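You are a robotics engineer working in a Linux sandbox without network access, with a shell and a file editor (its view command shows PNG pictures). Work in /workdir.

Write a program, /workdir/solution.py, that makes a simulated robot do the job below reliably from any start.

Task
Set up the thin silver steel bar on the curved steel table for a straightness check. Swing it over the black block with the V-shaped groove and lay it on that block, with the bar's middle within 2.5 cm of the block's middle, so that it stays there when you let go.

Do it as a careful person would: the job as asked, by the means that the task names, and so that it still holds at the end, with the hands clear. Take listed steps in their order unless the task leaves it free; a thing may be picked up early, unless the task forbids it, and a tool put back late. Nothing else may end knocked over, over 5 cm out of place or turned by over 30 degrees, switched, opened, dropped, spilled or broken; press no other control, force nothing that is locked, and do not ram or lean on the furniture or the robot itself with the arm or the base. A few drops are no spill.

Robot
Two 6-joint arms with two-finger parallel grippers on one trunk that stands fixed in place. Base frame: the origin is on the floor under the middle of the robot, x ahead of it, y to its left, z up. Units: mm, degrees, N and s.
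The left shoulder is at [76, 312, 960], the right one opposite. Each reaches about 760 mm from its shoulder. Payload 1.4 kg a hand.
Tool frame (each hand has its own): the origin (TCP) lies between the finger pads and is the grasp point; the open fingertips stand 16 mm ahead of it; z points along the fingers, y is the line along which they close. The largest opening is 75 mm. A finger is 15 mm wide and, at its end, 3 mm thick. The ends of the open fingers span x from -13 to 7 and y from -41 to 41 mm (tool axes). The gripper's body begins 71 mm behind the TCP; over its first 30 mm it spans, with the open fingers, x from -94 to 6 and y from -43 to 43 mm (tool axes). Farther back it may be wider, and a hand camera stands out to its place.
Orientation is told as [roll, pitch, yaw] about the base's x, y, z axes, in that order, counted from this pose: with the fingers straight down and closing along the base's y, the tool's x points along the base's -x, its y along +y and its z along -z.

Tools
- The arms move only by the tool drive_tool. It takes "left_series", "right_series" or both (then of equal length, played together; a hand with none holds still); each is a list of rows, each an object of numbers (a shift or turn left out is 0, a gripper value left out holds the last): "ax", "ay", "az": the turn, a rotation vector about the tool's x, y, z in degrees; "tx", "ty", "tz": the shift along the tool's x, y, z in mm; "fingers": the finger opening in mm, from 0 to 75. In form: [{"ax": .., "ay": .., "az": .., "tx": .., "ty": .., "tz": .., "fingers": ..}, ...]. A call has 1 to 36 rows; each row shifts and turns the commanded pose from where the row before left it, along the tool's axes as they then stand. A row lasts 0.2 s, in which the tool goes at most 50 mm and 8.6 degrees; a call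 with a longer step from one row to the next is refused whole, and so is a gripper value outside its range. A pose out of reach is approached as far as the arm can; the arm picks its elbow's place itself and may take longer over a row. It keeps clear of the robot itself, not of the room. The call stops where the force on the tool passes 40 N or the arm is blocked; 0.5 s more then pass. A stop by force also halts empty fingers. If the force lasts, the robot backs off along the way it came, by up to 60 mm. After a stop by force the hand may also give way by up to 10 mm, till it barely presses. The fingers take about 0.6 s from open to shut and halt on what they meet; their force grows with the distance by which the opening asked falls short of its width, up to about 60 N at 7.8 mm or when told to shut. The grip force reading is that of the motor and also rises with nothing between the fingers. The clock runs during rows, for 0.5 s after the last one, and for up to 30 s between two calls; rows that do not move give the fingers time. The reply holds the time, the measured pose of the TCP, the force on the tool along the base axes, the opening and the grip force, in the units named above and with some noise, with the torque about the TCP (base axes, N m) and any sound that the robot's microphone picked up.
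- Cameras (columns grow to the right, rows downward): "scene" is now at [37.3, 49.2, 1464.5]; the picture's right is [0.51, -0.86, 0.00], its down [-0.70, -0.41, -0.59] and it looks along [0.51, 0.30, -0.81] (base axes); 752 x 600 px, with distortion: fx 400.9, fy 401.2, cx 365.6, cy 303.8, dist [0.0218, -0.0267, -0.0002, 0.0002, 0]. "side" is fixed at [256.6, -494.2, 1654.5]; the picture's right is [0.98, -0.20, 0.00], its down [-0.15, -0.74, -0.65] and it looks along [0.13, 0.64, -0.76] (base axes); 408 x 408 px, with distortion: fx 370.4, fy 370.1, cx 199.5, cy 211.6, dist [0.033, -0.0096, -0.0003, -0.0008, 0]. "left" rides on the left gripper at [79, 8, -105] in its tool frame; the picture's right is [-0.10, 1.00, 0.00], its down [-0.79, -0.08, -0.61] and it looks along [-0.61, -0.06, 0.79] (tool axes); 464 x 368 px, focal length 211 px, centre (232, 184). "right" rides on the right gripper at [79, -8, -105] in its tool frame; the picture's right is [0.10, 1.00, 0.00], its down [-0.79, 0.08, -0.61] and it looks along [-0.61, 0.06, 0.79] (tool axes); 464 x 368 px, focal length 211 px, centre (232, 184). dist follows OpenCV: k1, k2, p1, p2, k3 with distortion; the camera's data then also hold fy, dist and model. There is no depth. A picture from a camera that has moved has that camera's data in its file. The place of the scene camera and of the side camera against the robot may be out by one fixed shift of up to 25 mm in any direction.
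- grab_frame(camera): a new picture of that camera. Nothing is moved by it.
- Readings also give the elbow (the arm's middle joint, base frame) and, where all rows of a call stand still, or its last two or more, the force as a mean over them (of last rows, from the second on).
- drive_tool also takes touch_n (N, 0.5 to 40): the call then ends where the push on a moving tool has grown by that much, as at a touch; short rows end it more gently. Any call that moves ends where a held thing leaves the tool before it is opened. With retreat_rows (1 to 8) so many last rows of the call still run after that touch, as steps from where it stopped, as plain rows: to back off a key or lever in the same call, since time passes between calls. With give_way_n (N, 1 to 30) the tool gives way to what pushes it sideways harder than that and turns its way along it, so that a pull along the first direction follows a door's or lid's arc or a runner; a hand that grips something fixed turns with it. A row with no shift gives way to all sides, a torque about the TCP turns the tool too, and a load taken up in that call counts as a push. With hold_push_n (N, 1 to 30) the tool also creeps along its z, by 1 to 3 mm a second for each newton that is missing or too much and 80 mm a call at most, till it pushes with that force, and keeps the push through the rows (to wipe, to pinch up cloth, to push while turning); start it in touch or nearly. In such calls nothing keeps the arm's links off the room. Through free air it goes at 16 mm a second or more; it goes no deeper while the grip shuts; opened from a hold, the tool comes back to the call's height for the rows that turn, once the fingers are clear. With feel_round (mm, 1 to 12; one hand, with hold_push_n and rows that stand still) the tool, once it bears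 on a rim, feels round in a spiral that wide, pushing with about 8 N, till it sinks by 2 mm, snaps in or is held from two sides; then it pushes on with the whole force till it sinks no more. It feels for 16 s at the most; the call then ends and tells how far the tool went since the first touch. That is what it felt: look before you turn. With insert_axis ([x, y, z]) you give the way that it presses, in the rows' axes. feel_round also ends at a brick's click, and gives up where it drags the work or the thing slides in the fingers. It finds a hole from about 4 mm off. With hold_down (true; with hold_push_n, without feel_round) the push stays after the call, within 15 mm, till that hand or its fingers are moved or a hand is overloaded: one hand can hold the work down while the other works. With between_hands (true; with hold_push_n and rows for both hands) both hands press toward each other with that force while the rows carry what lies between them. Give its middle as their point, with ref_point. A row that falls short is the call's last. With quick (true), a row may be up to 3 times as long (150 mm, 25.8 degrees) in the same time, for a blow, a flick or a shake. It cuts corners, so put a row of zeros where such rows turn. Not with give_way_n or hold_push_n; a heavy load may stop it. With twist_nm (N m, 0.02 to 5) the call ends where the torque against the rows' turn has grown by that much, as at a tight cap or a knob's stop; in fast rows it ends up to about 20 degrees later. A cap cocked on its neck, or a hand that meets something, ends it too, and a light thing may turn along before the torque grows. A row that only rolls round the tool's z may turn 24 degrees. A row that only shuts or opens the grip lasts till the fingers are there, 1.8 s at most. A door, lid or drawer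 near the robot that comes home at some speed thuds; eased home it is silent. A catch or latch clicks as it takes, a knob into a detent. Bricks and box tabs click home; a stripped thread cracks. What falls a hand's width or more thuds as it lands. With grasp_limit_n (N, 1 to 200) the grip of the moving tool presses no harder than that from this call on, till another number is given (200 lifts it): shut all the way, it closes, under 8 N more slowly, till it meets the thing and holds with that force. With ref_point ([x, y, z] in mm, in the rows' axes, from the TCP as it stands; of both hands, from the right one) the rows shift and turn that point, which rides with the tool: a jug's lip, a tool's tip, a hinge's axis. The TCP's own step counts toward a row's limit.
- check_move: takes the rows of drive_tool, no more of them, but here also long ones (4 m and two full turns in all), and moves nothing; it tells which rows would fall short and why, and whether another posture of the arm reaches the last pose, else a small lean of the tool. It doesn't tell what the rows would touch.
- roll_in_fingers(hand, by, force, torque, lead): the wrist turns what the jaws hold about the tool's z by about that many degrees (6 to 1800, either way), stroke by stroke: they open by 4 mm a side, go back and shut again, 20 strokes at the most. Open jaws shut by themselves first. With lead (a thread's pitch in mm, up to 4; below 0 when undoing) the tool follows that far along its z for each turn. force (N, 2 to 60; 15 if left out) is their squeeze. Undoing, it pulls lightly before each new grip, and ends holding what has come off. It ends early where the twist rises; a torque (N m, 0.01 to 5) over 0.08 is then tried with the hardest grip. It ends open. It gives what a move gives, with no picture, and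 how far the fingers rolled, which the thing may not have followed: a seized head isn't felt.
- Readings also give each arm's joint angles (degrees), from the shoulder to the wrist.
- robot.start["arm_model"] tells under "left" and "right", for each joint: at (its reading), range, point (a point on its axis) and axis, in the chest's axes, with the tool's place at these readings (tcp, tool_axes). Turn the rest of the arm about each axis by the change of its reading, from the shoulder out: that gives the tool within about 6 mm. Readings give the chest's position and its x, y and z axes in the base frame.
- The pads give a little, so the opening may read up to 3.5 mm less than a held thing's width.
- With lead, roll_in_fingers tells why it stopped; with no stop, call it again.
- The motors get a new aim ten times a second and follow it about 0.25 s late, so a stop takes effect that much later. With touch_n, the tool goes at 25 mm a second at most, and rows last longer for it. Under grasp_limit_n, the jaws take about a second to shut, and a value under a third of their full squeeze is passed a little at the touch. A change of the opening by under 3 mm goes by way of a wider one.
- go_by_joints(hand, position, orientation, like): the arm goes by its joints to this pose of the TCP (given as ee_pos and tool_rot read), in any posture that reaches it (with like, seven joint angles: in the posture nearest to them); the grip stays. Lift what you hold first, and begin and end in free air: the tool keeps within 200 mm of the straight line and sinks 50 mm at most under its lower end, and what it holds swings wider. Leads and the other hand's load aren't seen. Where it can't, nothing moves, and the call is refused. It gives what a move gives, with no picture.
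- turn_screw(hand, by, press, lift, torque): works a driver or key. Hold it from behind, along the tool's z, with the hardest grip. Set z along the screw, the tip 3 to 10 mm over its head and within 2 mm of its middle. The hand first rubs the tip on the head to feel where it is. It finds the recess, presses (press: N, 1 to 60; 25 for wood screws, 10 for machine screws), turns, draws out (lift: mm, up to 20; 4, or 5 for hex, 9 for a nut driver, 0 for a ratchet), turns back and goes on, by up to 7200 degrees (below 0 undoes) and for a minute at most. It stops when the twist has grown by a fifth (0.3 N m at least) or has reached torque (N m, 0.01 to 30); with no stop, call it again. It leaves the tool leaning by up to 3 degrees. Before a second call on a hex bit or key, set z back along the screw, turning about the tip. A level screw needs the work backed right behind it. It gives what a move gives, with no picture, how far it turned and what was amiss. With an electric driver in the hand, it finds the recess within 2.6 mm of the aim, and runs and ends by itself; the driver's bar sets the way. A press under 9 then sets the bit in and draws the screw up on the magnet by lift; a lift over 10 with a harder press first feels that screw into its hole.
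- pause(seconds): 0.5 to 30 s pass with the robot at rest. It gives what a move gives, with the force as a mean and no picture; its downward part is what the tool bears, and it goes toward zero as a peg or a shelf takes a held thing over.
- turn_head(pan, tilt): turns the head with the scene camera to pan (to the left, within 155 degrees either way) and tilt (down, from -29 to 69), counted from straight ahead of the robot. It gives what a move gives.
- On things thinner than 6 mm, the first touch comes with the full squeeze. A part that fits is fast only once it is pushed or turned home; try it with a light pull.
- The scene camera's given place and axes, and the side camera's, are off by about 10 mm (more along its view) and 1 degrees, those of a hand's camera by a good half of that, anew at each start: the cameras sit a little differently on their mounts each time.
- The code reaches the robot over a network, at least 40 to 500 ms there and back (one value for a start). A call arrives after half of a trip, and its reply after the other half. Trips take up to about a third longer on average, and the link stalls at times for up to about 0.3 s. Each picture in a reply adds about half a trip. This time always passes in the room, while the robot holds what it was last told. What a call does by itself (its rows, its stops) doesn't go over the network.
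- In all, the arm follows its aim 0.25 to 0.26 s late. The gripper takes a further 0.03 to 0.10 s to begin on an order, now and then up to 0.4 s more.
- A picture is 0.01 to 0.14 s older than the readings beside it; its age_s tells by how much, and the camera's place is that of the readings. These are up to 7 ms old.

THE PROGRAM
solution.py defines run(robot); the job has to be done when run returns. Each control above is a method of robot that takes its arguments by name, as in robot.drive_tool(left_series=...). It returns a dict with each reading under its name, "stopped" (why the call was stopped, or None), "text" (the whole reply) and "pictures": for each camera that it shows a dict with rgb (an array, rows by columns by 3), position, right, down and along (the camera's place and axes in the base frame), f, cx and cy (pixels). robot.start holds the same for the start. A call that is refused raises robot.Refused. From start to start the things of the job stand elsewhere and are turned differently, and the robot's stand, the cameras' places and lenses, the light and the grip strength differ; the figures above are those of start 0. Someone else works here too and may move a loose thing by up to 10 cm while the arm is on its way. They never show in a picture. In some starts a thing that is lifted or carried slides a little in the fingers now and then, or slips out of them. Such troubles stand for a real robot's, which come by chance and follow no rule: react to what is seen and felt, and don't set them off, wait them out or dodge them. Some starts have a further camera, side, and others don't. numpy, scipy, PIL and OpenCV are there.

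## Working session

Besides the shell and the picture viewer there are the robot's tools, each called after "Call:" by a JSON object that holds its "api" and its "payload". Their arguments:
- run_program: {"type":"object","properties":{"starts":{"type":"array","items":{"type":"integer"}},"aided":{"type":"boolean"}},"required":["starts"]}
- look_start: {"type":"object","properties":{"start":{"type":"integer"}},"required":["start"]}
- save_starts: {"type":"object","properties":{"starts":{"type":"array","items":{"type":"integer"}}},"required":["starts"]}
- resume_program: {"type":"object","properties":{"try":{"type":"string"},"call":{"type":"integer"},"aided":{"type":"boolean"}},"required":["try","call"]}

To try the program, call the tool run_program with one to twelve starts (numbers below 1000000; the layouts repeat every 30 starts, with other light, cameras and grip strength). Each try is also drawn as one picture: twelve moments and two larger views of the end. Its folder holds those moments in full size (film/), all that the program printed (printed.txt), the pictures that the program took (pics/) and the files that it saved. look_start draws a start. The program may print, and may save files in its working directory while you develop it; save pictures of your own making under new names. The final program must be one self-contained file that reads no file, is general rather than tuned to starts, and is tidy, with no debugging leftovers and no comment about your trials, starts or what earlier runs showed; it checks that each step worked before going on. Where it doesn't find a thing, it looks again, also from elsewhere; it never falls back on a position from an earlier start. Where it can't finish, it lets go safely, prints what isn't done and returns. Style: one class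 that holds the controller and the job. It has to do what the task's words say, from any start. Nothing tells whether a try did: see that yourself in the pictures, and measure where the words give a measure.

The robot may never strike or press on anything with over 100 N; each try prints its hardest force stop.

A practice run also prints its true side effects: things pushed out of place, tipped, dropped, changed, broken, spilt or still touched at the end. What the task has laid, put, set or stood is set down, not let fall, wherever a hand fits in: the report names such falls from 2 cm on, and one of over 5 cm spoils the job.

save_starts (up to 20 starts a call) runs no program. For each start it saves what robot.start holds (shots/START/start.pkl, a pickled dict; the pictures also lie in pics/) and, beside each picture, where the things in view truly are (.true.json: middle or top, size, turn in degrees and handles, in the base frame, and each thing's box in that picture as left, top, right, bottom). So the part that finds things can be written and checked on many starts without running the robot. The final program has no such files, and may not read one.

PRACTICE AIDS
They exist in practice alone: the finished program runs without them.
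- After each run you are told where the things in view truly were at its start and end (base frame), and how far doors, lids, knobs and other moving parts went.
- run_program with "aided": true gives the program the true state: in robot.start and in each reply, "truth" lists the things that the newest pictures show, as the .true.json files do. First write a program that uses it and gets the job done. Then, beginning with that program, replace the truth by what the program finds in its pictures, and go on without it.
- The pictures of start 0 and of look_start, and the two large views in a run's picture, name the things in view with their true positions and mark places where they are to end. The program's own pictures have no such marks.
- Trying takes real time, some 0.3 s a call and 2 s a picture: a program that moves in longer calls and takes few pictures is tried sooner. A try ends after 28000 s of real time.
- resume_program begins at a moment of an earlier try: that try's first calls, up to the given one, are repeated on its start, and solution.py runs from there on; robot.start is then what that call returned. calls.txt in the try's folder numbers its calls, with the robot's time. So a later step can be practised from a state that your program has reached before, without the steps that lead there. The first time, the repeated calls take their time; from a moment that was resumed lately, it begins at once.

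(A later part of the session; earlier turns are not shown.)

Call:
{"api": "run_program", "payload": {"starts": [91,94,103,104,105,106,107,108,109,121,122,125], "aided": true}}

```text
start 91: the program ran to its end; ended at 100 s after 30 calls; force stops 0; side effects: none; picture: runs/013_start91/film.png
truly, at the start (base frame, mm): extension bar middle [476.0, 171.0, 954.0], turned 150.0 degrees; vee block middle [621.0, 105.0, 969.0], turned -101.0 degrees; marker pen middle [530.0, -113.0, 954.0], turned -180.0 degrees
truly, at the end (base frame, mm): extension bar middle [611.0, 106.0, 983.0], turned 169.0 degrees; vee block middle [621.0, 105.0, 969.0], turned -101.0 degrees; marker pen middle [530.0, -113.0, 954.0], turned -180.0 degrees
The bar lies on the block.

start 94: the program ran to its end; ended at 96 s after 30 calls; force stops 0; side effects: none; picture: runs/013_start94/film.png
truly, at the start (base frame, mm): extension bar middle [528.0, 184.0, 954.0], turned 150.0 degrees; vee block middle [535.0, 66.0, 969.0], turned 116.0 degrees; marker pen middle [480.0, -155.0, 954.0], turned -180.0 degrees
truly, at the end (base frame, mm): extension bar middle [524.0, 60.0, 983.0], turned -154.0 degrees; vee block middle [535.0, 66.0, 969.0], turned 117.0 degrees; marker pen middle [480.0, -155.0, 954.0], turned -180.0 degrees
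The bar lies on the block.

start 103: the program ran to its end; ended at 117 s after 35 calls; force stops 0; side effects: none; picture: runs/013_start103/film.png
truly, at the start (base frame, mm): extension bar middle [569.0, 351.0, 954.0], turned 150.0 degrees; vee block middle [504.0, 176.0, 969.0], turned -43.0 degrees; marker pen middle [480.0, 87.0, 954.0], turned -180.0 degrees
truly, at the end (base frame, mm): extension bar middle [506.0, 179.0, 983.0], turned -134.0 degrees; vee block middle [504.0, 176.0, 969.0], turned -43.0 degrees; marker pen middle [480.0, 87.0, 954.0], turned -180.0 degrees
The bar lies on the block.

start 104: the program ran to its end; ended at 102 s after 31 calls; force stops 0; side effects: none; picture: runs/013_start104/film.png
truly, at the start (base frame, mm): extension bar middle [558.0, 382.0, 954.0], turned 150.0 degrees; vee block middle [570.0, 151.0, 969.0], turned 88.0 degrees; marker pen middle [425.0, -20.0, 954.0], turned -180.0 degrees
truly, at the end (base frame, mm): extension bar middle [564.0, 153.0, 983.0], turned 177.0 degrees; vee block middle [570.0, 151.0, 969.0], turned 88.0 degrees; marker pen middle [425.0, -20.0, 954.0], turned -180.0 degrees
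The bar lies on the block.

start 105: the program ran to its end; ended at 88 s after 30 calls; force stops 0; side effects: none; picture: runs/013_start105/film.png
truly, at the start (base frame, mm): extension bar middle [532.0, 252.0, 954.0], turned 150.0 degrees; vee block middle [534.0, 105.0, 969.0], turned 42.0 degrees; marker pen middle [480.0, -151.0, 954.0], turned -180.0 degrees
truly, at the end (base frame, mm): extension bar middle [532.0, 108.0, 983.0], turned 132.0 degrees; vee block middle [534.0, 105.0, 969.0], turned 42.0 degrees; marker pen middle [480.0, -151.0, 954.0], turned -180.0 degrees
The bar lies on the block.

start 106: the program ran to its end; ended at 97 s after 31 calls; force stops 0; side effects: none; picture: runs/013_start106/film.png
truly, at the start (base frame, mm): extension bar middle [516.0, 479.0, 954.0], turned 150.0 degrees; vee block middle [510.0, 172.0, 969.0], turned 178.0 degrees; marker pen middle [480.0, 40.0, 954.0], turned -180.0 degrees
truly, at the end (base frame, mm): extension bar middle [510.0, 181.0, 983.0], turned 89.0 degrees; vee block middle [510.0, 172.0, 969.0], turned 178.0 degrees; marker pen middle [480.0, 40.0, 954.0], turned -180.0 degrees
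The bar lies on the block.

start 107: the program ran to its end; ended at 127 s after 42 calls; force stops 0; side effects: none; picture: runs/013_start107/film.png
truly, at the start (base frame, mm): extension bar middle [519.0, 399.0, 954.0], turned 150.0 degrees; vee block middle [464.0, 86.0, 969.0], turned -54.0 degrees; marker pen middle [549.0, -20.0, 954.0], turned -180.0 degrees
truly, at the end (base frame, mm): extension bar middle [456.0, 80.0, 982.0], turned -146.0 degrees; vee block middle [464.0, 86.0, 969.0], turned -54.0 degrees; marker pen middle [549.0, -20.0, 954.0], turned -180.0 degrees
The bar lies on the block.

start 108: the program ran to its end; ended at 116 s after 36 calls; force stops 0; side effects: none; picture: runs/013_start108/film.png
truly, at the start (base frame, mm): extension bar middle [431.0, 284.0, 954.0], turned 150.0 degrees; vee block middle [497.0, 112.0, 969.0], turned 93.0 degrees; marker pen middle [480.0, -113.0, 954.0], turned -180.0 degrees
truly, at the end (base frame, mm): extension bar middle [485.0, 112.0, 983.0], turned -177.0 degrees; vee block middle [497.0, 112.0, 969.0], turned 93.0 degrees; marker pen middle [480.0, -113.0, 954.0], turned -180.0 degrees
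The bar lies on the block.

start 109: the program ran to its end; ended at 84 s after 31 calls; force stops 0; side effects: none; picture: runs/013_start109/film.png
truly, at the start (base frame, mm): extension bar middle [478.0, 374.0, 954.0], turned 150.0 degrees; vee block middle [488.0, 229.0, 969.0], turned 82.0 degrees; marker pen middle [480.0, 125.0, 954.0], turned -180.0 degrees
truly, at the end (base frame, mm): extension bar middle [481.0, 230.0, 983.0], turned 172.0 degrees; vee block middle [488.0, 229.0, 969.0], turned 82.0 degrees; marker pen middle [480.0, 125.0, 954.0], turned -180.0 degrees
The bar lies on the block.

start 121: the program ran to its end; ended at 156 s after 47 calls; force stops 0; side effects: none; picture: runs/013_start121/film.png
truly, at the start (base frame, mm): extension bar middle [476.0, 171.0, 954.0], turned 150.0 degrees; vee block middle [621.0, 105.0, 969.0], turned -101.0 degrees; marker pen middle [530.0, -113.0, 954.0], turned -180.0 degrees
truly, at the end (base frame, mm): extension bar middle [617.0, 106.0, 983.0], turned 169.0 degrees; vee block middle [621.0, 105.0, 969.0], turned -101.0 degrees; marker pen middle [530.0, -113.0, 954.0], turned -180.0 degrees
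The bar lies on the block.

start 122: the program ran to its end; ended at 233 s after 78 calls; force stops 0; side effects: none; picture: runs/013_start122/film.png
truly, at the start (base frame, mm): extension bar middle [578.0, 291.0, 954.0], turned 150.0 degrees; vee block middle [598.0, 137.0, 969.0], turned 104.0 degrees; marker pen middle [480.0, 12.0, 954.0], turned -180.0 degrees
truly, at the end (base frame, mm): extension bar middle [589.0, 137.0, 983.0], turned -168.0 degrees; vee block middle [598.0, 137.0, 969.0], turned 104.0 degrees; marker pen middle [480.0, 12.0, 954.0], turned -180.0 degrees
The bar lies on the block.

start 125: the program ran to its end; ended at 214 s after 73 calls; force stops 0; side effects: none; picture: runs/013_start125/film.png
truly, at the start (base frame, mm): extension bar middle [606.0, 278.0, 954.0], turned 150.0 degrees; vee block middle [615.0, 99.0, 969.0], turned -105.0 degrees; marker pen middle [483.0, -20.0, 954.0], turned -180.0 degrees
truly, at the end (base frame, mm): extension bar middle [608.0, 103.0, 981.0], turned 163.0 degrees; vee block middle [615.0, 99.0, 969.0], turned -105.0 degrees; marker pen middle [483.0, -20.0, 954.0], turned -180.0 degrees
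The bar lies on the block.
```

```bash
cd /workdir; cp dev/core.py dev/core_v013.py; python3 dev/lays.py 013 2>/dev/null; python3 dev/summ.py 013 | cut -c1-290; for s in 122 125 103; do echo == $s; grep -v "fit finger\|fit bar (14" runs/013_start$s/trace.txt | grep "VIEW\|< \|STOP\|move" | cut -c1-150 | sed -n 12,200p | grep -A200 "< pick True" | head -60; done
```

```text
013_start91   lean to socket +38 roll  -6 | before along -10 side  -1 z 988 dyaw  -1 tilt  5 | after along  -10 z 983
013_start94   lean to socket +31 roll -15 | before along -13 side  -3 z 989 dyaw  +0 tilt 15 | after along  -13 z 983
013_start103  lean to socket +26 roll  -8 | before along  +4 side  +1 z 989 dyaw  -1 tilt 21 | after along   +4 z 983
013_start104  lean to socket +37 roll  -2 | before along  -7 side  -0 z 989 dyaw  +0 tilt  8 | after along   -6 z 983
013_start105  lean to socket +31 roll  +5 | before along  -4 side  +1 z 988 dyaw  +0 tilt 17 | after along   -4 z 983
013_start106  lean to socket +27 roll +13 | before along  -9 side  +3 z 988 dyaw  -1 tilt 14 | after along   -9 z 983
013_start107  lean to socket +25 roll -11 | before along -11 side  -5 z 990 dyaw  -1 tilt  3 | after along  -10 z 982
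013_start108  lean to socket +26 roll  +0 | before along -12 side  -2 z 990 dyaw  +0 tilt  2 | after along  -12 z 983
013_start109  lean to socket +28 roll  +0 | before along  -7 side  +0 z 988 dyaw  +0 tilt  4 | after along   -7 z 983
013_start121  lean to socket +40 roll  -8 | before along  -6 side  -1 z 989 dyaw  +0 tilt  9 | after along   -4 z 983
013_start122  lean to socket +34 roll -13 | before along  -9 side  -3 z 988 dyaw  -1 tilt  4 | after along   -9 z 983
013_start125  lean to socket +40 roll  -9 | before along  -9 side  +1 z 985 dyaw  -1 tilt 88 | after along   -8 z 981
socket ahead 12 before mean -7.7 sd 4.2 -12.9959797395396 3.5473361419339478
013_start91 off -10 z983 plan38,-19.,42 | ('[-4 3 9]', '[0.7 -2.6 0.0]') [-5 0 23] [0 -1 6] ('[-16 -0 19]', '38')
013_start94 off -13 z983 plan30,-0.5,42 | ('[2 -4 -2]', '[-2.6 1.9 0.0]') [-6 -3 36] [-4 -5 7] ('[11 0 -2]', '27')
013_start103 off +4 z983 plan25,-0.8,42 | ('[2 -5 -9]', '[0.6 4.2 0.0]') [0 2 19] [2 -1 7] ('[22 0 -5]', '21')
013_start104 off -6 z983 plan30,0,42 | ('[3 -2 -3]', '[-1.4 7.6 0.0]') [-6 -4 25] [1 -0 9] ('[8 0 -2]', '28')
013_start105 off -4 z983 plan30,-0.5,42 | ('[2 -2 -3]', '[-3.7 2.2 0.0]') [-2 -2 27] [4 1 6] ('[6 0 1]', '29')
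013_start106 off -9 z983 plan25,-4.9,42 | ('[-2 1 7]', '[1.8 1.3 0.0]') [-3 0 29] [-0 4 6] ('[5 -0 1]', '24')
013_start107 off -10 z982 plan25,-2.0,42 -pick plan25,-2.0,42 | ('[1 6 5]', '[1.1 1.8 0.0]') [-3 -3 34] [-1 -5 7] ('[8 -0 2]', '22')
013_start108 off -12 z983 plan25,-0.9,42 -pick plan25,-0.9,42 | ('[2 4 -8]', '[-1.9 1.4 0.0]') [-6 -0 26] [-5 -2 11] ('[11 -0 -0]', '22')
013_start109 off -7 z983 plan25,-6.7,42 | ('[-4 6 11]', '[-0.2 2.6 0.0]') [-3 1 38] [1 0 7] ('[2 0 1]', '24')
013_start121 off -4 z983 plan38,-15.,42 -pick plan38,-15.,42 | ('[-0 -8 3]', '[-0.4 -3.5 0.0]') [-2 -1 27] [1 -1 7] ('[-7 -0 10]', '39')
013_start122 off -9 z983 plan34,0,42 SLIP -pick plan34,0,42 SLIP -pick plan34,0,42 SLIP -pick plan34,0,42 | ('[4 3 -4]', '[-2.0 0.7 0.0]') [-3 -3 18] [-1 -3 8] ('[1 -0 3]', '31')
013_start125 off -8 z981 plan38,-12.,42 -pick plan38,-12.,42 -seat_bar -seat_bar -seat_bar | ('[3 2 -5]', '[1.2 -0.6 0.0]') [-6 1 34] [-1 0 10] ('[-9 -0 8]', '34')
== 122
  < pick True held [1 0 -1] pitch 32 gap 10.0
      move [568 122 1036] err [-2 1 -1] [-12 -3 0] q [20 41 40 65 100 32] calls 1 True
        VIEW 18 left call 64 t None | T bar [562 124 1033] 13 2 block [598 137 969] 194
          fit bar (8, 1.2, 2.5, 0, 3, 0.7) 0.76 [568 122 1032] yaw 12 pitch 2 moved [2 -0 -3] 1.2s
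          fit block (15, 15, 15, 5, 5, 6) 0.47 [604 134 979] yaw 12 pitch -0 moved [4 4 4] 1.5s
      < follow_block True held [1 -0 3] pitch 31 gap 10.0 err [-29 -3 53]
      move [592 132 1011] err [-0 -2 2] [-14 -5 1] q [17 44 39 60 96 31] calls 1 True
        VIEW 19 left call 66 t None | T bar [587 129 1011] 13 4 block [598 137 969] 194
          fit bar (8, 1.2, 2.5, 0, 3, 0.7) 0.86 [592 129 1010] yaw 12 pitch 2 moved [1 -0 0] 1.3s
          fit block (15, 15, 15, 5, 5, 6) 0.51 [604 137 979] yaw 12 pitch -0 moved [1 3 0] 1.7s
      < follow_block True held [1 -0 2] pitch 31 gap 10.0 err [-5 -5 31]
      move [592 134 1004] err [0 -2 -3] [-13 -4 0] q [17 45 40 60 96 31] calls 1 True
        VIEW 20 left call 68 t None | T bar [588 131 999] 13 4 block [598 137 969] 194
          fit bar (8, 1.2, 2.5, 0, 3, 0.7) 0.86 [593 132 998] yaw 12 pitch 1 moved [1 -0 -0] 1.3s
          fit block (15, 15, 15, 5, 5, 6) 0.53 [604 137 980] yaw 12 pitch 0 moved [-0 1 0] 1.7s
      < follow_block True held [1 -0 3] pitch 31 gap 10.0 err [-3 -3 18]
      < press True [594 133 990][6 -2 4]
        VIEW 21 left call 71 t None | T bar [590 132 988] 13 4 block [598 137 969] 194
          fit bar (8, 1.2, 2.5, 0, 3, 0.7) 0.87 [595 132 987] yaw 12 pitch 2 moved [1 -0 -0] 1.3s
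          fit block (15, 15, 15, 5, 5, 6) 0.52 [605 138 980] yaw 13 pitch 1 moved [1 0 -0] 1.7s
      < follow_block True held [1 -0 3] pitch 31 gap 10.0 err [-1 -3 8]
    < seat_bar True 
    move [596 131 1040] err [-0 1 1] [-5 -2 0] q [16 42 39 59 92 32] calls 2 True
  < lay True 
    move [537 158 1070] err [1 2 -0] [-4 -11 1] q [17 36 39 71 92 0] calls 1 True
    VIEW 22 left call 77 t None | T bar [589 137 983] 12 40 block [598 137 969] 194
      fit block (15, 15, 15, 5, 5, 6) 0.59 [603 132 980] yaw 12 pitch 1 moved [-3 -5 0] 1.5s
      fit bar (25, 1.5, 2, 0, 1.5, 1) 0.97 [596 130 982] yaw 13 pitch 3 moved [-7 -1 2] 1.1s
      fit bar (25, 1.5, 2, 0, 1.5, 1) 0.85 [601 129 983] yaw -168 pitch -1 moved [2 2 3] 1.2s
  < bar_is_laid True 
< work None 
move [237 462 1085] err [0 2 4] [5 -6 -0] q [-42 -18 94 75 91 -0] calls 1 True
== 125
  < pick True held [-9 0 7] pitch 37 gap 9.8
      move [577 105 1039] err [-1 0 -0] [-5 -1 0] q [20 41 40 60 88 7] calls 2 True
        VIEW 8 left call 28 t None | T bar [585 104 1037] -16 85 block [615 99 969] -15
          fit bar (8, 1.2, 2.5, 0, 3, 0.7) 0.76 [587 102 1035] yaw -14 pitch 3 moved [1 -0 -4] 1.6s
          fit block (15, 15, 15, 5, 5, 6) 0.62 [620 97 977] yaw -16 pitch -0 moved [-1 3 -3] 2.6s
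      < follow_block True held [-7 -0 10] pitch 37 gap 9.8 err [-25 -4 58]
      move [597 103 1009] err [-1 1 -0] [-6 -2 0] q [19 46 38 56 87 7] calls 1 True
        VIEW 9 left call 30 t None | T bar [605 100 1006] -17 86 block [615 99 969] -15
          fit bar (8, 1.2, 2.5, 0, 3, 0.7) 0.77 [608 99 1007] yaw -15 pitch 6 moved [2 -1 2] 1.3s
          fit block (15, 15, 15, 5, 5, 6) 0.62 [620 98 977] yaw -15 pitch 1 moved [-0 2 1] 1.8s
      < follow_block True held [-9 -0 10] pitch 34 gap 9.8 err [-2 -1 30]
      < press True [604 102 988][7 -2 3]
        VIEW 10 left call 33 t None | T bar [613 100 986] -16 85 block [615 99 969] -15
          fit bar (8, 1.2, 2.5, 0, 3, 0.7) 0.82 [620 96 985] yaw -15 pitch 8 moved [6 -1 -2] 1.2s
          fit block (15, 15, 15, 5, 5, 6) 0.59 [618 99 978] yaw -16 pitch 0 moved [-2 -0 1] 1.6s
      < follow_block True held [-11 -0 14] pitch 33 gap 9.8 err [12 -1 7]
    < seat_bar False 
    move [604 102 1038] err [-1 0 1] [-4 -3 0] q [18 43 40 53 85 8] calls 2 True
    VIEW 11 left call 36 t None | T bar [611 99 1037] -16 88 block [615 99 969] -15
      fit block (15, 15, 15, 5, 5, 6) 0.61 [620 99 979] yaw -16 pitch 1 moved [2 0 0] 1.5s
      move [571 113 1044] err [1 0 2] [-10 -3 0] q [17 40 41 60 83 7] calls 1 True
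        VIEW 12 left call 38 t None | T bar [580 109 1043] -17 89 block [615 99 969] -15
          fit bar (8, 1.2, 2.5, 0, 3, 0.7) 0.80 [586 107 1041] yaw -15 pitch 4 moved [4 -1 -2] 1.1s
          fit block (15, 15, 15, 5, 5, 6) 0.60 [620 98 978] yaw -16 pitch 0 moved [1 -1 -1] 1.5s
      < follow_block True held [-9 -0 15] pitch 36 gap 9.8 err [-26 1 63]
      move [585 108 1012] err [-2 2 10] [-5 -2 -0] q [19 43 39 59 88 6] calls 1 True
        VIEW 13 left call 40 t None | T bar [592 109 1020] -17 84 block [615 99 969] -15
          fit bar (8, 1.2, 2.5, 0, 3, 0.7) 0.77 [595 105 1021] yaw -16 pitch 5 moved [2 -1 4] 1.2s
          fit block (15, 15, 15, 5, 5, 6) 0.62 [620 96 977] yaw -16 pitch 1 moved [-0 -2 -1] 1.6s
      < follow_block True held [-9 -0 9] pitch 34 gap 9.8 err [-17 3 44]
      move [587 105 1001] err [1 0 -0] [-4 -2 -0] q [19 46 39 58 88 6] calls 1 True
        VIEW 14 left call 42 t None | T bar [598 104 998] -17 84 block [615 99 969] -15
          fit bar (8, 1.2, 2.5, 0, 3, 0.7) 0.82 [604 100 996] yaw -15 pitch 3 moved [5 -1 -4] 1.2s
          fit block (15, 15, 15, 5, 5, 6) 0.61 [618 97 977] yaw -16 pitch -0 moved [-1 -0 0] 1.6s
      < follow_block True held [-10 -0 14] pitch 35 gap 9.8 err [-6 0 18]
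      move [583 107 1006] err [2 -0 -7] [-4 -1 -0] q [19 46 39 59 88 6] calls 1 True
        VIEW 15 left call 44 t None | T bar [594 105 995] -17 84 block [615 99 969] -15
          fit bar (8, 1.2, 2.5, 0, 3, 0.7) 0.86 [600 101 993] yaw -16 pitch 1 moved [5 -1 -0] 1.6s
          fit block (15, 15, 15, 5, 5, 6) 0.59 [619 97 978] yaw -14 pitch -0 moved [0 0 0] 2.1s
      < follow_block True held [-9 -0 15] pitch 35 gap 9.8 err [-11 0 15]
      < press True [585 106 987][6 -1 4]
        VIEW 16 left call 47 t None | T bar [595 105 984] -17 84 block [615 99 969] -15
          fit bar (8, 1.2, 2.5, 0, 3, 0.7) 0.84 [601 100 981] yaw -15 pitch 3 moved [6 -1 0] 1.1s
          fit block (15, 15, 15, 5, 5, 6) 0.59 [618 97 978] yaw -16 pitch 0 moved [-1 0 0] 1.7s
      < follow_block True held [-10 -0 15] pitch 35 gap 9.8 err [-8 -1 3]
    < seat_bar False 
    move [585 106 1038] err [-1 -1 -12] [-2 -2 -0] q [19 42 41 57 87 6] calls 1 True
    VIEW 17 left call 49 t None | T bar [593 101 1024] -17 85 block [615 99 969] -15
      fit block (15, 15, 15, 5, 5, 6) 0.59 [620 99 977] yaw -16 pitch -0 moved [2 2 -1] 1.5s
      move [572 113 1044] err [1 -1 -6] [-8 -3 0] q [18 40 42 59 85 6] calls 1 True
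        VIEW 18 left call 51 t None | T bar [581 108 1035] -17 87 block [615 99 969] -15
          fit bar (8, 1.2, 2.5, 0, 3, 0.7) 0.80 [587 106 1033] yaw -16 pitch 5 moved [4 -1 1] 1.2s
          fit block (15, 15, 15, 5, 5, 6) 0.61 [620 98 978] yaw -16 pitch 0 moved [-0 -1 1] 1.6s
      < follow_block True held [-9 -0 14] pitch 35 gap 9.8 err [-24 -0 55]
      move [594 106 1012] err [1 -1 -0] [-8 -3 -0] q [18 45 39 56 85 6] calls 2 True
        VIEW 19 left call 54 t None | T bar [603 101 1009] -17 87 block [615 99 969] -15
          fit bar (8, 1.2, 2.5, 0, 3, 0.7) 0.80 [611 99 1008] yaw -15 pitch 6 moved [6 -1 1] 1.3s
          fit block (15, 15, 15, 5, 5, 6) 0.60 [619 99 978] yaw -15 pitch 1 moved [-1 0 -0] 1.6s
      < follow_block True held [-10 -0 14] pitch 34 gap 9.8 err [1 -1 30]
      < press True [601 105 988][9 -4 6]
== 103
  < pick True held [2 0 -1] pitch 24 gap 10.3
      move [486 155 1041] err [1 0 1] [-4 -6 -0] q [22 26 58 75 111 66] calls 1 True
        VIEW 6 left call 20 t None | T bar [477 154 1031] 46 23 block [504 176 969] 47
          fit bar (8, 1.2, 2.5, 0, 3, 0.7) 0.65 [480 148 1037] yaw 45 pitch 2 moved [-8 -0 -4] 4.7s
          fit block (15, 15, 15, 5, 5, 6) 0.46 [509 171 986] yaw 46 pitch 2 moved [-4 -6 5] 6.8s
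      < follow_block True held [11 -0 -1] pitch 25 gap 10.3 err [-27 5 52]
      move [508 170 1019] err [-1 -1 7] [-3 -4 0] q [20 32 53 75 112 64] calls 1 True
        VIEW 7 left call 22 t None | T bar [497 164 1016] 46 21 block [504 176 969] 47
          fit bar (8, 1.2, 2.5, 0, 3, 0.7) 0.70 [500 161 1021] yaw 46 pitch 2 moved [-9 -0 -1] 3.5s
          fit block (15, 15, 15, 5, 5, 6) 0.47 [507 174 987] yaw 46 pitch 2 moved [1 3 0] 4.9s
      < follow_block True held [12 -0 -0] pitch 25 gap 10.3 err [-5 -4 35]
      move [507 173 1013] err [-0 -1 1] [-2 -2 -0] q [20 32 54 75 113 64] calls 1 True
        VIEW 8 left call 24 t None | T bar [496 167 1005] 46 19 block [504 176 969] 47
          fit bar (8, 1.2, 2.5, 0, 3, 0.7) 0.65 [490 156 1010] yaw 46 pitch 5 moved [-21 0 1] 1.3s
          fit block (15, 15, 15, 5, 5, 6) 0.48 [507 174 986] yaw 46 pitch 1 moved [-0 0 -1] 1.6s
      < follow_block True held [23 0 -7] pitch 22 gap 10.3 err [-16 -1 25]
      move [515 183 1010] err [-0 3 -2] [-2 -3 1] q [17 34 53 74 109 62] calls 1 True
        VIEW 9 left call 26 t None | T bar [504 180 1000] 46 21 block [504 176 969] 47
          fit bar (8, 1.2, 2.5, 0, 3, 0.7) 0.69 [499 169 1004] yaw 46 pitch 2 moved [-20 -0 -1] 4.7s
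          fit block (15, 15, 15, 5, 5, 6) 0.51 [507 174 985] yaw 46 pitch 1 moved [-0 -0 -0] 3.3s
      < follow_block True held [22 -0 -6] pitch 21 gap 10.3 err [0 2 19]
      < press True [517 184 997][5 -2 6]
        VIEW 10 left call 29 t None | T bar [506 179 989] 46 21 block [504 176 969] 47
          fit bar (8, 1.2, 2.5, 0, 3, 0.7) 0.70 [503 168 993] yaw 46 pitch 3 moved [-19 0 -1] 3.8s
          fit block (15, 15, 15, 5, 5, 6) 0.52 [507 174 985] yaw 46 pitch 1 moved [0 0 0] 4.1s
      < follow_block True held [22 0 -5] pitch 21 gap 10.3 err [2 -1 7]
    < seat_bar True 
    move [519 184 1045] err [1 -1 -10] [-2 -2 -0] q [16 32 50 74 107 61] calls 1 True
  < lay True 
    move [440 193 1075] err [1 1 1] [0 0 0] q [15 17 62 75 90 0] calls 1 True
    VIEW 11 left call 34 t None | T bar [506 179 983] 46 22 block [504 176 969] 47
      fit block (15, 15, 15, 5, 5, 6) 0.49 [510 171 985] yaw 47 pitch -0 moved [-1 -4 -0] 3.0s
      fit block (75, 75, 18, 4, 4, 50) 0.49 [510 171 985] yaw 47 pitch -0 moved [-1 -4 -1] 10.3s
      fit bar (25, 1.5, 2, 0, 1.5, 1) 0.93 [513 172 989] yaw 46 pitch 2 moved [3 -2 4] 4.2s
      fit bar (25, 1.5, 2, 0, 1.5, 1) 0.75 [513 171 988] yaw -134 pitch -3 moved [-3 2 3] 5.2s
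  < bar_is_laid True 
< work None 
move [242 464 1083] err [1 1 -0] [2 -3 -0] q [-43 -17 95 74 88 -1] calls 1 True
```

```bash
cd /workdir; ls; ls dev; wc -l dev/core.py; cat dev/core.py | head -420
```

```text
dev
pics
runs
shots
solution.py
start0
aided.py
barv.py
blockerr.py
cands.pkl
cands2.pkl
core.py
core_v008.py
core_v011.py
core_v013.py
draw.py
e1.py
e2.py
e3.py
e4.py
ed.py
f_drop.py
fing.py
fing2.py
heldeval.py
heldpics.py
heldset.py
heldstrip.py
heldvar.py
heldvar_extra.py
kin.py
lays.py
m0.png
m1.png
m2.png
mk.sh
mont.py
off.py
overlay.py
picks.py
plantest.py
pnp.py
rec.py
s0.txt
s1.txt
scenes.py
sheet.py
strict0.pkl
strict1.pkl
summ.py
t1.py
t10.py
t11.py
t12.py
t13.py
t14.py
t15.py
t16.py
t17.py
t18.py
t19.py
t2.py
t20.py
t21.py
t22.py
t23.py
t3.py
t4.py
t5.py
t6.py
t7.py
t8.py
t9.py
t_hand.py
t_held.py
t_scene.py
tags.py
tail.py
v.png
v0.png
vis.py
zoom.py
889 dev/core.py
"""Lays the steel bar in the groove of the vee block, with the left arm.

Both things are found by matching their outlines in the pictures: roughly with the scene camera,
then closely with the hand camera, which steers every approach. Lengths are in mm, angles in degrees.
"""
from collections import namedtuple
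from functools import partial
from itertools import product
from types import SimpleNamespace

import cv2
import numpy as np
from scipy.optimize import least_squares
from scipy.spatial.transform import Rotation

Pose = namedtuple("Pose", "point frame score", defaults=[0.0])

UP = np.array([0.0, 0.0, 1.0])
TOOL_DOWN = np.diag([-1.0, 1.0, -1.0])
PINCH = np.array([0.0, 0.0, 8.0])  # where the bar sits between the pads, in tool axes
TABLE = Pose(np.array([520.0, 200.0, 945.0]), np.eye(3))  # middle of the area that is searched
BAR_HEIGHT = 8.0  # of its axis over the table
SEAT_HEIGHT = 35.0  # of the bar's axis over the table when it lies in the groove
SOCKET_BIAS = 9.0  # the socket end is the heavy one, so it is laid a little nearer to the block
SEAT_TOLERANCE = (6, 10, 15)  # of the held bar before it is let go: along the groove, across and up
ALLOWED_OFFSET = 21.0
NEAR_BLOCK = 110.0  # from middle to middle; nearer than this, the bar or the fingers may touch the block
BAR_SEEN, BLOCK_SEEN, FINGERS_SEEN = 0.42, 0.42, 0.4  # least match scores
BAR_LIKELY, BAR_SURE = 0.6, 0.8  # strict scores
BLOCK_KEPT = 0.3  # enough for a block that is just where it was last seen
APPROACH = (42, 75), (25, 42), (12, 24)  # where the hand stops to look: back and up from the grasp
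SWINGS = (0, 60, -60)  # of the hand camera around a place that it looks at
BLURS = (8, 5, 3, 2, 1.4, 1)
ATTEMPTS = 15

# How far a pose may be missed: along, across, up, roll, pitch, yaw.
LOOSE = (2, 2, 0.5, 10, 6, 6)
AT_BAR = (0.5, 0.5, 0.5, 5, 1, 1)
AT_BLOCK = (2, 0.5, 0.5, 12, 3, 2)
IN_HAND = (8, 1.2, 2.5, 0, 3, 0.7)


def unit(vectors):
    return vectors / (np.linalg.norm(vectors, axis=-1, keepdims=True) + 1e-9)


def toward(direction, way):
    """The direction or its opposite, whichever points that way."""
    return direction if direction @ way > 0 else -direction


def distance(pose, other):
    return np.linalg.norm(pose.point - other.point)


def best(poses):
    return max(poses, key=lambda pose: pose.score)


def turn(vector):
    return cv2.Rodrigues(np.radians(np.asarray(vector, float)))[0]


def turn_vector(matrix):
    return Rotation.from_matrix(matrix).as_rotvec(degrees=True)


def frame_along(direction):
    """Axes with x along the direction and y level."""
    ahead, left = unit(direction), unit(np.cross(UP, direction))
    return np.column_stack([ahead, left, np.cross(ahead, left)])


def level_frame(direction):
    return frame_along(direction * [1, 1, 0])


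def leaning_tool(direction, lean):
    """Tool axes that straddle a bar of this direction, the fingers leaning forward along it."""
    return frame_along(direction) @ turn([0, -lean, 0]) @ TOOL_DOWN


def turned_round(bar):
    return bar._replace(frame=bar.frame @ turn(180 * UP))


def soft(value, scale):
    return value / (np.abs(value) + scale)


def block_edges():
    """Points on the block's edges, with the normals of the upright face and the other face there."""
    edges = []
    for x, y in product((-1, 1), repeat=2):
        end = (x, 0, 0)
        edges += [((30 * x, 0, 0), (30 * x, 45 * y, 0), end, -UP, 4),
                  ((30 * x, 45 * y, 48), (30 * x, 35 * y, 48), end, UP, 2),
                  ((30 * x, 35 * y, 48), (30 * x, 3 * y, 30), end, (0, -0.49 * y, 0.87), 5),
                  ((30 * x, 45 * y, 0), (30 * x, 45 * y, 15), end, (0, y, 0), 2),
                  ((30 * x, 45 * y, 26), (30 * x, 45 * y, 48), end, (0, y, 0), 3),
                  ((0, 45 * y, 48), (30 * x, 45 * y, 48), (0, y, 0), UP, 4),
                  ((0, 45 * y, 0), (30 * x, 45 * y, 0), (0, y, 0), -UP, 3)]
    rows = [(np.add(a, np.subtract(b, a) * (k + 0.5) / count) - SEAT_HEIGHT * UP, upright, other)
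            for a, b, upright, other, count in edges for k in range(count)]
    return np.float32(rows).transpose(1, 0, 2)


def finger_edges(gap):
    """Points and directions of the fingers' outline as the hand camera sees it, in tool axes."""
    lines = [((4.8, 2.5, 15), (6, 6.8, -13)), ((6, 6.8, -13), (6, 21.3, -48)), ((4.8, 0.6, 16), (4.8, 1.8, 16)),
             ((3.9, 0, 15), (-8, 0, 14.6)), ((-8, 0, 14.6), (-43.7, 0, -40))]
    rows = []
    for line, side in product(lines, (-1, 1)):
        a, b = (np.array(line) + [0, gap / 2, 0]) * [1, side, 1]
        rows += [(a + (b - a) * (k + 0.5) / 6, b - a) for k in range(6)]
    return np.float32(rows).transpose(1, 0, 2)


class Job:
    def __init__(self, robot):
        self.robot = robot
        self.reading = robot.start
        self.random = np.random.default_rng(0)
        self.edges = block_edges()

        model = robot.start["arm_model"]["left"]
        chest = np.array(robot.start["chest position"])
        self.joints = [k for k, (low, high) in enumerate(model["range"]) if high > low]
        self.rest_angles, limits, pivots, self.axes = (
            np.array(model[key], float)[self.joints] for key in ("at", "range", "point", "axis"))
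        self.pivots = pivots + chest
        self.rest = Pose(np.array(model["tcp"]) + chest, np.array(model["tool_axes"]).T)
        # The margins keep the elbow well bent and the wrist off its end stop.
        self.low = limits[:, 0] + [8, 8, 38, 6, 10, 8]
        self.high = limits[:, 1] - [8, 8, 15, 13, 10, 8]

        self.camera_shift = np.zeros(3)  # of the hand camera from its given place, in tool axes
        self.arm_tilt = np.zeros(3)  # true tool axes against the read ones, in the arm's plane
        self.block = None  # x runs along the groove, the origin is the bar's seat
        self.bar = None  # x points to the socket end
        self.held = None  # the bar in tool axes, from the pinch
        self.station = 0.0  # where the bar was taken, from its middle toward the socket
        self.home = None  # where the bar was first taken from, x pointing the way that the hand leaned
        self.missed = []  # grasp points that gave no hold
        self.drift = 3.0  # how far the leaning hand creeps forward as it bears down

    # ---- Pictures ----

    def view(self, camera="left"):
        """Takes a picture and prepares the maps that the matching needs."""
        picture = self.robot.grab_frame(camera=camera)["pictures"][camera]
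        view = SimpleNamespace(
            focal=picture["f"], centre=np.float32([picture["cx"], picture["cy"]]) - 0.5,
            point=np.array(picture["position"]),
            frame=np.column_stack([picture["right"], picture["down"], picture["along"]]))
        rgb = picture["rgb"].astype(np.float32)
        if "dist" in picture:
            lens = np.array([[view.focal, 0, view.centre[0]], [0, view.focal, view.centre[1]], [0, 0, 1]])
            rgb = cv2.undistort(rgb, lens, np.array(picture["dist"]))
        shade = np.log(rgb.mean(2) + 12)
        view.shade = {blur: cv2.GaussianBlur(shade, (0, 0), 0.6 * blur) for blur in BLURS}
        view.slope = {}
        for blur in BLURS:
            smooth = cv2.GaussianBlur(shade, (0, 0), blur) * (0.31 * blur)
            view.slope[blur] = np.dstack([cv2.Sobel(smooth, -1, 1, 0), cv2.Sobel(smooth, -1, 0, 1)])
        colour = np.log(cv2.GaussianBlur(rgb, (0, 0), 1.2) + 25)
        view.tint = np.clip(4 * (np.ptp(colour, axis=2) - 0.28), 0, 1)
        detail = soft((view.slope[1] ** 2).sum(2), 0.01)
        view.clutter = np.maximum(cv2.GaussianBlur(detail, (0, 0), 1.5), view.tint)
        if camera == "left":
            self.correct_hand_view(view)
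        return view

    def correct_hand_view(self, view):
        """Places the hand camera by the fingertips in its picture and by the arm's known tilt."""
        pinch, tool, _ = self.hand()
        tilt = self.tilt_at(pinch)
        view.point, view.frame = pinch + tilt @ (view.point - pinch), tilt @ view.frame
        if not self.camera_shift.any():
            nominal = Pose(pinch - tool @ PINCH, tool)
            fingers = self.fit(view, self.finger_score, nominal, (8, 5, 8, 0, 0, 0), 3, count=3000)
            if fingers.score > FINGERS_SEEN:
                self.camera_shift = (nominal.point - fingers.point) @ tool
        view.point = view.point + tool @ self.camera_shift

    @staticmethod
    def pixels(view, points):
        return view.focal * points[..., :2] / np.maximum(points[..., 2:], 10) + view.centre

    @staticmethod
    def sample(image, pixels):
        return cv2.remap(image, pixels.astype(np.float32), None, cv2.INTER_LINEAR)

    def edge(self, view, pixels, normal, blur):
        """The strength of the picture's slope at these pixels, and its cosine to the normal."""
        slope = self.sample(view.slope[blur], pixels)
        strength = np.hypot(slope[..., 0], slope[..., 1]) + 1e-6
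        return strength, (slope[..., 0] * normal[..., 0] + slope[..., 1] * normal[..., 1]) / strength

    # ---- Match scores, for many poses at once, given in the camera's axes ----

    def finger_score(self, view, point, frame, blur):
        places, directions = (part @ frame[0].T for part in finger_edges(self.gap()))
        places = places + point[:, None]
        normal = unit(np.cross(places, directions)[..., :2])
        strength, cosine = self.edge(view, self.pixels(view, places), normal, blur)
        return (cosine ** 4 * soft(strength, 0.15)).mean(1)

    def block_score(self, view, point, frame, blur):
        """Visible edges must show; the upright faces must be the darker side of theirs."""
        places, upright, other = self.edges
        to_camera = frame.transpose(0, 2, 1)
        eye = -(point[:, None] @ frame) - places
        sees_upright, sees_other = (eye * upright).sum(2) > 0, (eye * other).sum(2) > 0
        corner = other[:, 2] == 0
        seen = np.where(corner, sees_upright ^ sees_other, sees_upright | sees_other)
        dark = sees_upright | corner
        places = places @ to_camera + point[:, None]
        line = np.cross(places, np.cross(upright, other) @ to_camera)
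        outward = np.sign((np.where(sees_upright[..., None], other, upright) @ to_camera * line).sum(2))
        strength, cosine = self.edge(view, self.pixels(view, places), unit(line[..., :2]), blur)
        match = np.where(dark, (outward * cosine) ** 3 * soft(strength, 0.15),
                         0.7 * np.abs(cosine) ** 3 * soft(strength, 0.06))
        return (match * seen).sum(1) / np.maximum(seen.sum(1), 1)

    def bar_score(self, view, point, frame, blur, plain=0.0, strict=False, hidden_row=np.inf):
        """The bar is an uncoloured rod with a bright streak, a square end and a socket.

        plain weighs how bare its surroundings must be; strict tells it from the mere edge of a thing;
        from hidden_row on the fingers cover its sides.
        """
        stations = np.float32(np.r_[np.linspace(-72, 72, 24), -96, -87, 87, 96])
        radius = np.float32(np.interp(stations, [42, 51], [5.4, 9]))[:, None]
        ahead = frame[:, None, :, 0]
        side = unit(np.cross(point[:, None], ahead))
        facing = np.cross(side, ahead)
        axis = point[:, None] + stations[:, None] * ahead
        across = unit(side[..., :2])
        lengthwise = across[..., ::-1] * np.float32([1, -1])

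        def surface(sideways, outward):
            return self.pixels(view, axis + radius * (sideways * side + outward * facing))

        def side_edge(pixels):
            strength, cosine = self.edge(view, pixels, across, blur)
            return np.square(cosine * cosine) * soft(strength, 0.08)

        def cross_edge(pixels, unseen=0.35):
            strength, cosine = self.edge(view, pixels, lengthwise, blur)
            return np.where(pixels[..., 1] < 3, unseen, cosine * cosine * soft(strength, 0.1)).mean(1)

        def spot(station, outward, sideways=(0,)):
            offset = np.float32(sideways)[:, None] * side + station * ahead + outward * facing
            return self.pixels(view, point[:, None] + offset)

        def end_edge(station, size, outward):
            return cross_edge(spot(station, outward * size, (-size / 2, 0, size / 2)))

        shade = partial(self.sample, view.shade[blur])
        margin = across * (1 + 2 * blur)
        top = surface(0, 1)
        outline = (side_edge(surface(1, 0)) + side_edge(surface(-1, 0))) / 2
        halo = np.minimum(side_edge(surface(1.5, 0) + margin), side_edge(surface(-1.5, 0) - margin))
        core = np.max([shade(surface(sideways, 0.9)) for sideways in (-0.35, 0, 0.35)], 0)
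        flanks = shade(surface(0.8, 0.5)), shade(surface(-0.8, 0.5))
        streak = soft(core - 0.7 * np.maximum(*flanks) - 0.3 * np.minimum(*flanks), 0.2)
        streak[:, :2] = np.maximum(streak, outline)[:, :2]
        rod = 0.55 * outline + 0.45 * streak
        hidden = top[..., 1] > hidden_row
        body = (np.where(hidden, 0.25 + 0.15 * streak, rod - 0.3 * halo) - self.sample(view.tint, top))[:, :24]
        body = np.where(top[:, :24, 1] < 3, 0.9 * body[:, 6:18].mean(1, keepdims=True), body)
        beyond = np.maximum(rod * ~hidden, 0)[:, 24:].mean(1)
        nearness = 1 / np.maximum(axis[:, :24, 2], 20)

        glint = shade(spot(57, 8, (-2, 0, 2))).max(1) - shade(spot(75, 13, (-2, 0, 2))).max(1)
        ends = (1 + hidden[:, 23]) * soft(glint, 0.6) - 2 * cross_edge(top[:, 3:18], unseen=0)
        for station, size in (-75, 5), (-62, 5), (75, 8):
            ends += end_edge(station, size, 1)
        for station, size in (-75, 5), (75, 8):
            face_seen = station * ((point[:, None] * ahead).sum(2)[:, 0] + station) < 0
            rim = end_edge(station, size, -0.9)
            ends += 0.5 * face_seen * rim
            if hidden_row < np.inf:  # from so near, the end face shows as a plain patch under a glinting edge
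                width = np.linspace(-size, size, 7)
                face = np.hstack([spot(station, share * size, width[2:5]) for share in (-0.5, 0, 0.5)])
                tip = np.hstack([spot(share * station, size, width) for share in (0.99, 0.95)])
                dull = np.clip(core.max(1) - shade(tip).max(1), 0, 1)
                ends += face_seen * (face[:, 0, 1] > 1) * (rim - 1.5 * (soft(shade(face).std(1), 0.1) + dull))

        score = (0.75 * (body * nearness).sum(1) / nearness.sum(1) + 0.25 * body.reshape(-1, 6, 4).mean(2).min(1)
                 + 0.1 * ends - 0.5 * beyond)
        if plain:
            left, right = (self.pixels(view, axis[:, ::2] + 24 * k * side) + 3 * k * across for k in (1, -1))
            clutter = self.sample(view.clutter, left) + self.sample(view.clutter, right)
            score -= 0.3 * plain * (clutter + soft((shade(left) - shade(right)) ** 2, 0.25)).mean(1)
        if strict:
            step = shade(surface(2, 0) + margin) - shade(surface(-2, 0) - margin)
            score += 0.5 * (soft(core - np.maximum(*flanks), 0.2) - soft(step ** 2, 0.25))[:, :24].mean(1)
            score -= np.maximum(70 - np.linalg.norm(top[:, 0] - top[:, 23], axis=1), 0) / 30  # seen end on
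        return score

    # ---- Finding things ----

    def fit(self, view, score, guess, spread, first_blur, count=12000, trials=None):
        """The pose that scores best within about twice the spread (x, y, z, roll, pitch, yaw) of the guess."""
        spread = np.array(spread, float)

        def place(offsets):
            turns = Rotation.from_euler("xyz", offsets[:, 3:], degrees=True).as_matrix()
            return guess.point + offsets[:, :3] @ guess.frame.T, guess.frame @ turns

        def rate(offsets, blur):
            point, frame = place(offsets)
            match = score(view, np.float32((point - view.point) @ view.frame), np.float32(view.frame.T @ frame), blur)
            return match - 0.01 * ((offsets / (spread + 1e-6)) ** 2).sum(1)

        if trials is None:
            trials = self.random.uniform(-2, 2, (count, 6)) * spread
        blurs = [blur for blur in BLURS if blur <= first_blur] + [1] * 4
        for blur, keep, reach in zip(blurs, np.geomspace(300, 12, len(blurs)), np.geomspace(0.9, 0.1, len(blurs))):
            scores = np.concatenate([rate(part, blur) for part in np.array_split(trials, len(trials) // 4000 + 1)])
            best = trials[np.argsort(-scores)[:int(keep)]]
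            parent, one, another = best[self.random.integers(len(best), size=(3, 600 + 12 * len(best)))]
            jitter = self.random.normal(size=parent.shape) * np.minimum(spread, reach * (1 + blur))
            jitter[::2] = 0.3 * jitter[::2] + 0.5 * (one - another)[::2]
            trials = np.vstack([best, parent + jitter])
        point, frame = place(best[:1])
        return Pose(point[0], frame[0], scores.max())

    def streak_trials(self, view, middle, spread, count=20000):
        """Bar poses, as offsets from the middle, laid along the bright streaks of the picture."""
        ridges, angles = [], []
        for blur in (2, 5):
            xx, yy, xy = (cv2.Sobel(view.shade[blur], -1, *order) * 0.09 * blur ** 2
                          for order in ((2, 0), (0, 2), (1, 1)))
            uneven = np.hypot((xx - yy) / 2, xy)
            ridges.append(np.minimum(uneven - (xx + yy) / 2, 2 * uneven) * (1 - view.tint))
            angles.append(np.arctan2(2 * xy, xx - yy) / 2)
        pixels = np.indices(view.tint.shape)[::-1].reshape(2, -1).T
        angle = np.where(ridges[0] > ridges[1], *angles).ravel()

        def on_plane(pixels, height):
            rays = np.c_[(pixels - view.centre) / view.focal, np.ones(len(pixels))] @ view.frame.T
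            reach = (middle[2] + height - view.point[2]) / np.minimum(rays[:, 2], -1e-3)
            return view.point + rays * reach[:, None] - middle

        inside = (np.abs(on_plane(pixels, 0))[:, :2] < 2 * np.array(spread[:2]) + 40).all(1)
        weight = np.clip(np.maximum(*ridges).ravel() - 0.01, 0, 0.12).astype(float) ** 2 * inside + 1e-12
        chosen = self.random.choice(len(weight), count, p=weight / weight.sum())
        height, pitch = self.random.uniform(-2, 2, (2, count)) * [[spread[2]], [spread[4]]]
        point = on_plane(pixels[chosen], height)
        further = on_plane(pixels[chosen] + np.c_[np.cos(angle[chosen]), np.sin(angle[chosen])], height)
        ahead = unit(further - point) * self.random.choice([-1, 1], (count, 1))
        point += ahead * self.random.uniform(-65, 65, (count, 1))
        return np.c_[point, np.zeros(count), pitch, np.degrees(np.arctan2(ahead[:, 1], ahead[:, 0]))]

    def fit_bar(self, view, guess, spread):
        """The bar near the guess, or None; it is taken to lie the other way round only if that is clearly so."""
        bar, turned = (self.fit(view, partial(self.bar_score, strict=True), pose, spread, 2)
                       for pose in (guess, turned_round(guess)))
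        if turned.score > bar.score + 0.06:
            bar = turned
        return bar if bar.score > BAR_LIKELY else None

    def is_cut_off(self, view, bar):
        """Whether the bar's near end lies beyond the top of the hand camera's picture."""
        ends = bar.point + np.outer([-75, 75], bar.frame[:, 0])
        return self.pixels(view, (ends - view.point) @ view.frame)[:, 1].min() < 8

    def search_bar(self, view, middle, spread, **options):
        """The best match of a bar anywhere around the middle, turned any way."""
        return self.fit(view, partial(self.bar_score, **options), Pose(middle, np.eye(3)), spread, 1.4,
                        trials=self.streak_trials(view, middle, spread))

    def spot_bar(self, view):
        """The bar anywhere on the table, seen from afar, or None."""
        bar = self.search_bar(view, TABLE.point + BAR_HEIGHT * UP, (140, 240, 15, 0, 0, 400), plain=1)
        return bar if bar.score > BAR_SEEN else None

    def fit_block(self, view, guess):
        return self.fit(view, self.block_score, guess, (15, 15, 15, 5, 5, 6), 5)

    def see_block(self, view, guess):
        """Looks for the block near the guess and, if in doubt, all around it; keeps what it finds."""
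        block = self.fit_block(view, guess)
        if block.score < BLOCK_SEEN + 0.1:
            block = best([block, self.fit(view, self.block_score, guess, (75, 75, 18, 4, 4, 50), 8, count=60000)])
        if block.score < (BLOCK_KEPT if distance(block, guess) < 20 else BLOCK_SEEN):
            return False
        self.block = block
        return True

    def see_held_bar(self, view):
        """Measures anew how the bar sits in the fingers, expecting it at the station where it was taken."""
        pinch, tool, _ = self.hand()
        tips = self.pixels(view, (pinch + tool @ [5, 0, 8] - view.point) @ view.frame)
        point, frame, _ = self.carried()
        guess = Pose(point - frame[:, 0] * (self.station + (point - pinch) @ frame[:, 0]), frame)
        bar = self.fit(view, partial(self.bar_score, hidden_row=tips[1] - 3), guess, IN_HAND, 2)
        if bar.score > BAR_SEEN:
            self.hold(bar)

    def overviews(self):
        """Pictures of the whole table, from ever other places."""
        pan, tilt = self.robot.start["head pan, tilt"]
        yield self.view("scene")
        if "side" in self.robot.start["pictures"]:
            yield self.view("side")
        if self.held is None:
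            self.park()
        for swing, nod in (0, -8), (-25, 0), (25, 0):
            self.reading = self.robot.turn_head(pan=pan + swing, tilt=tilt + nod)
            view = self.view("scene")
            self.reading = self.robot.turn_head(pan=pan, tilt=tilt)
            yield view

    def find_block(self):
        """Finds the block from afar and measures it with the hand camera."""
        seat = TABLE._replace(point=TABLE.point + SEAT_HEIGHT * UP)
        for view in self.overviews():
```

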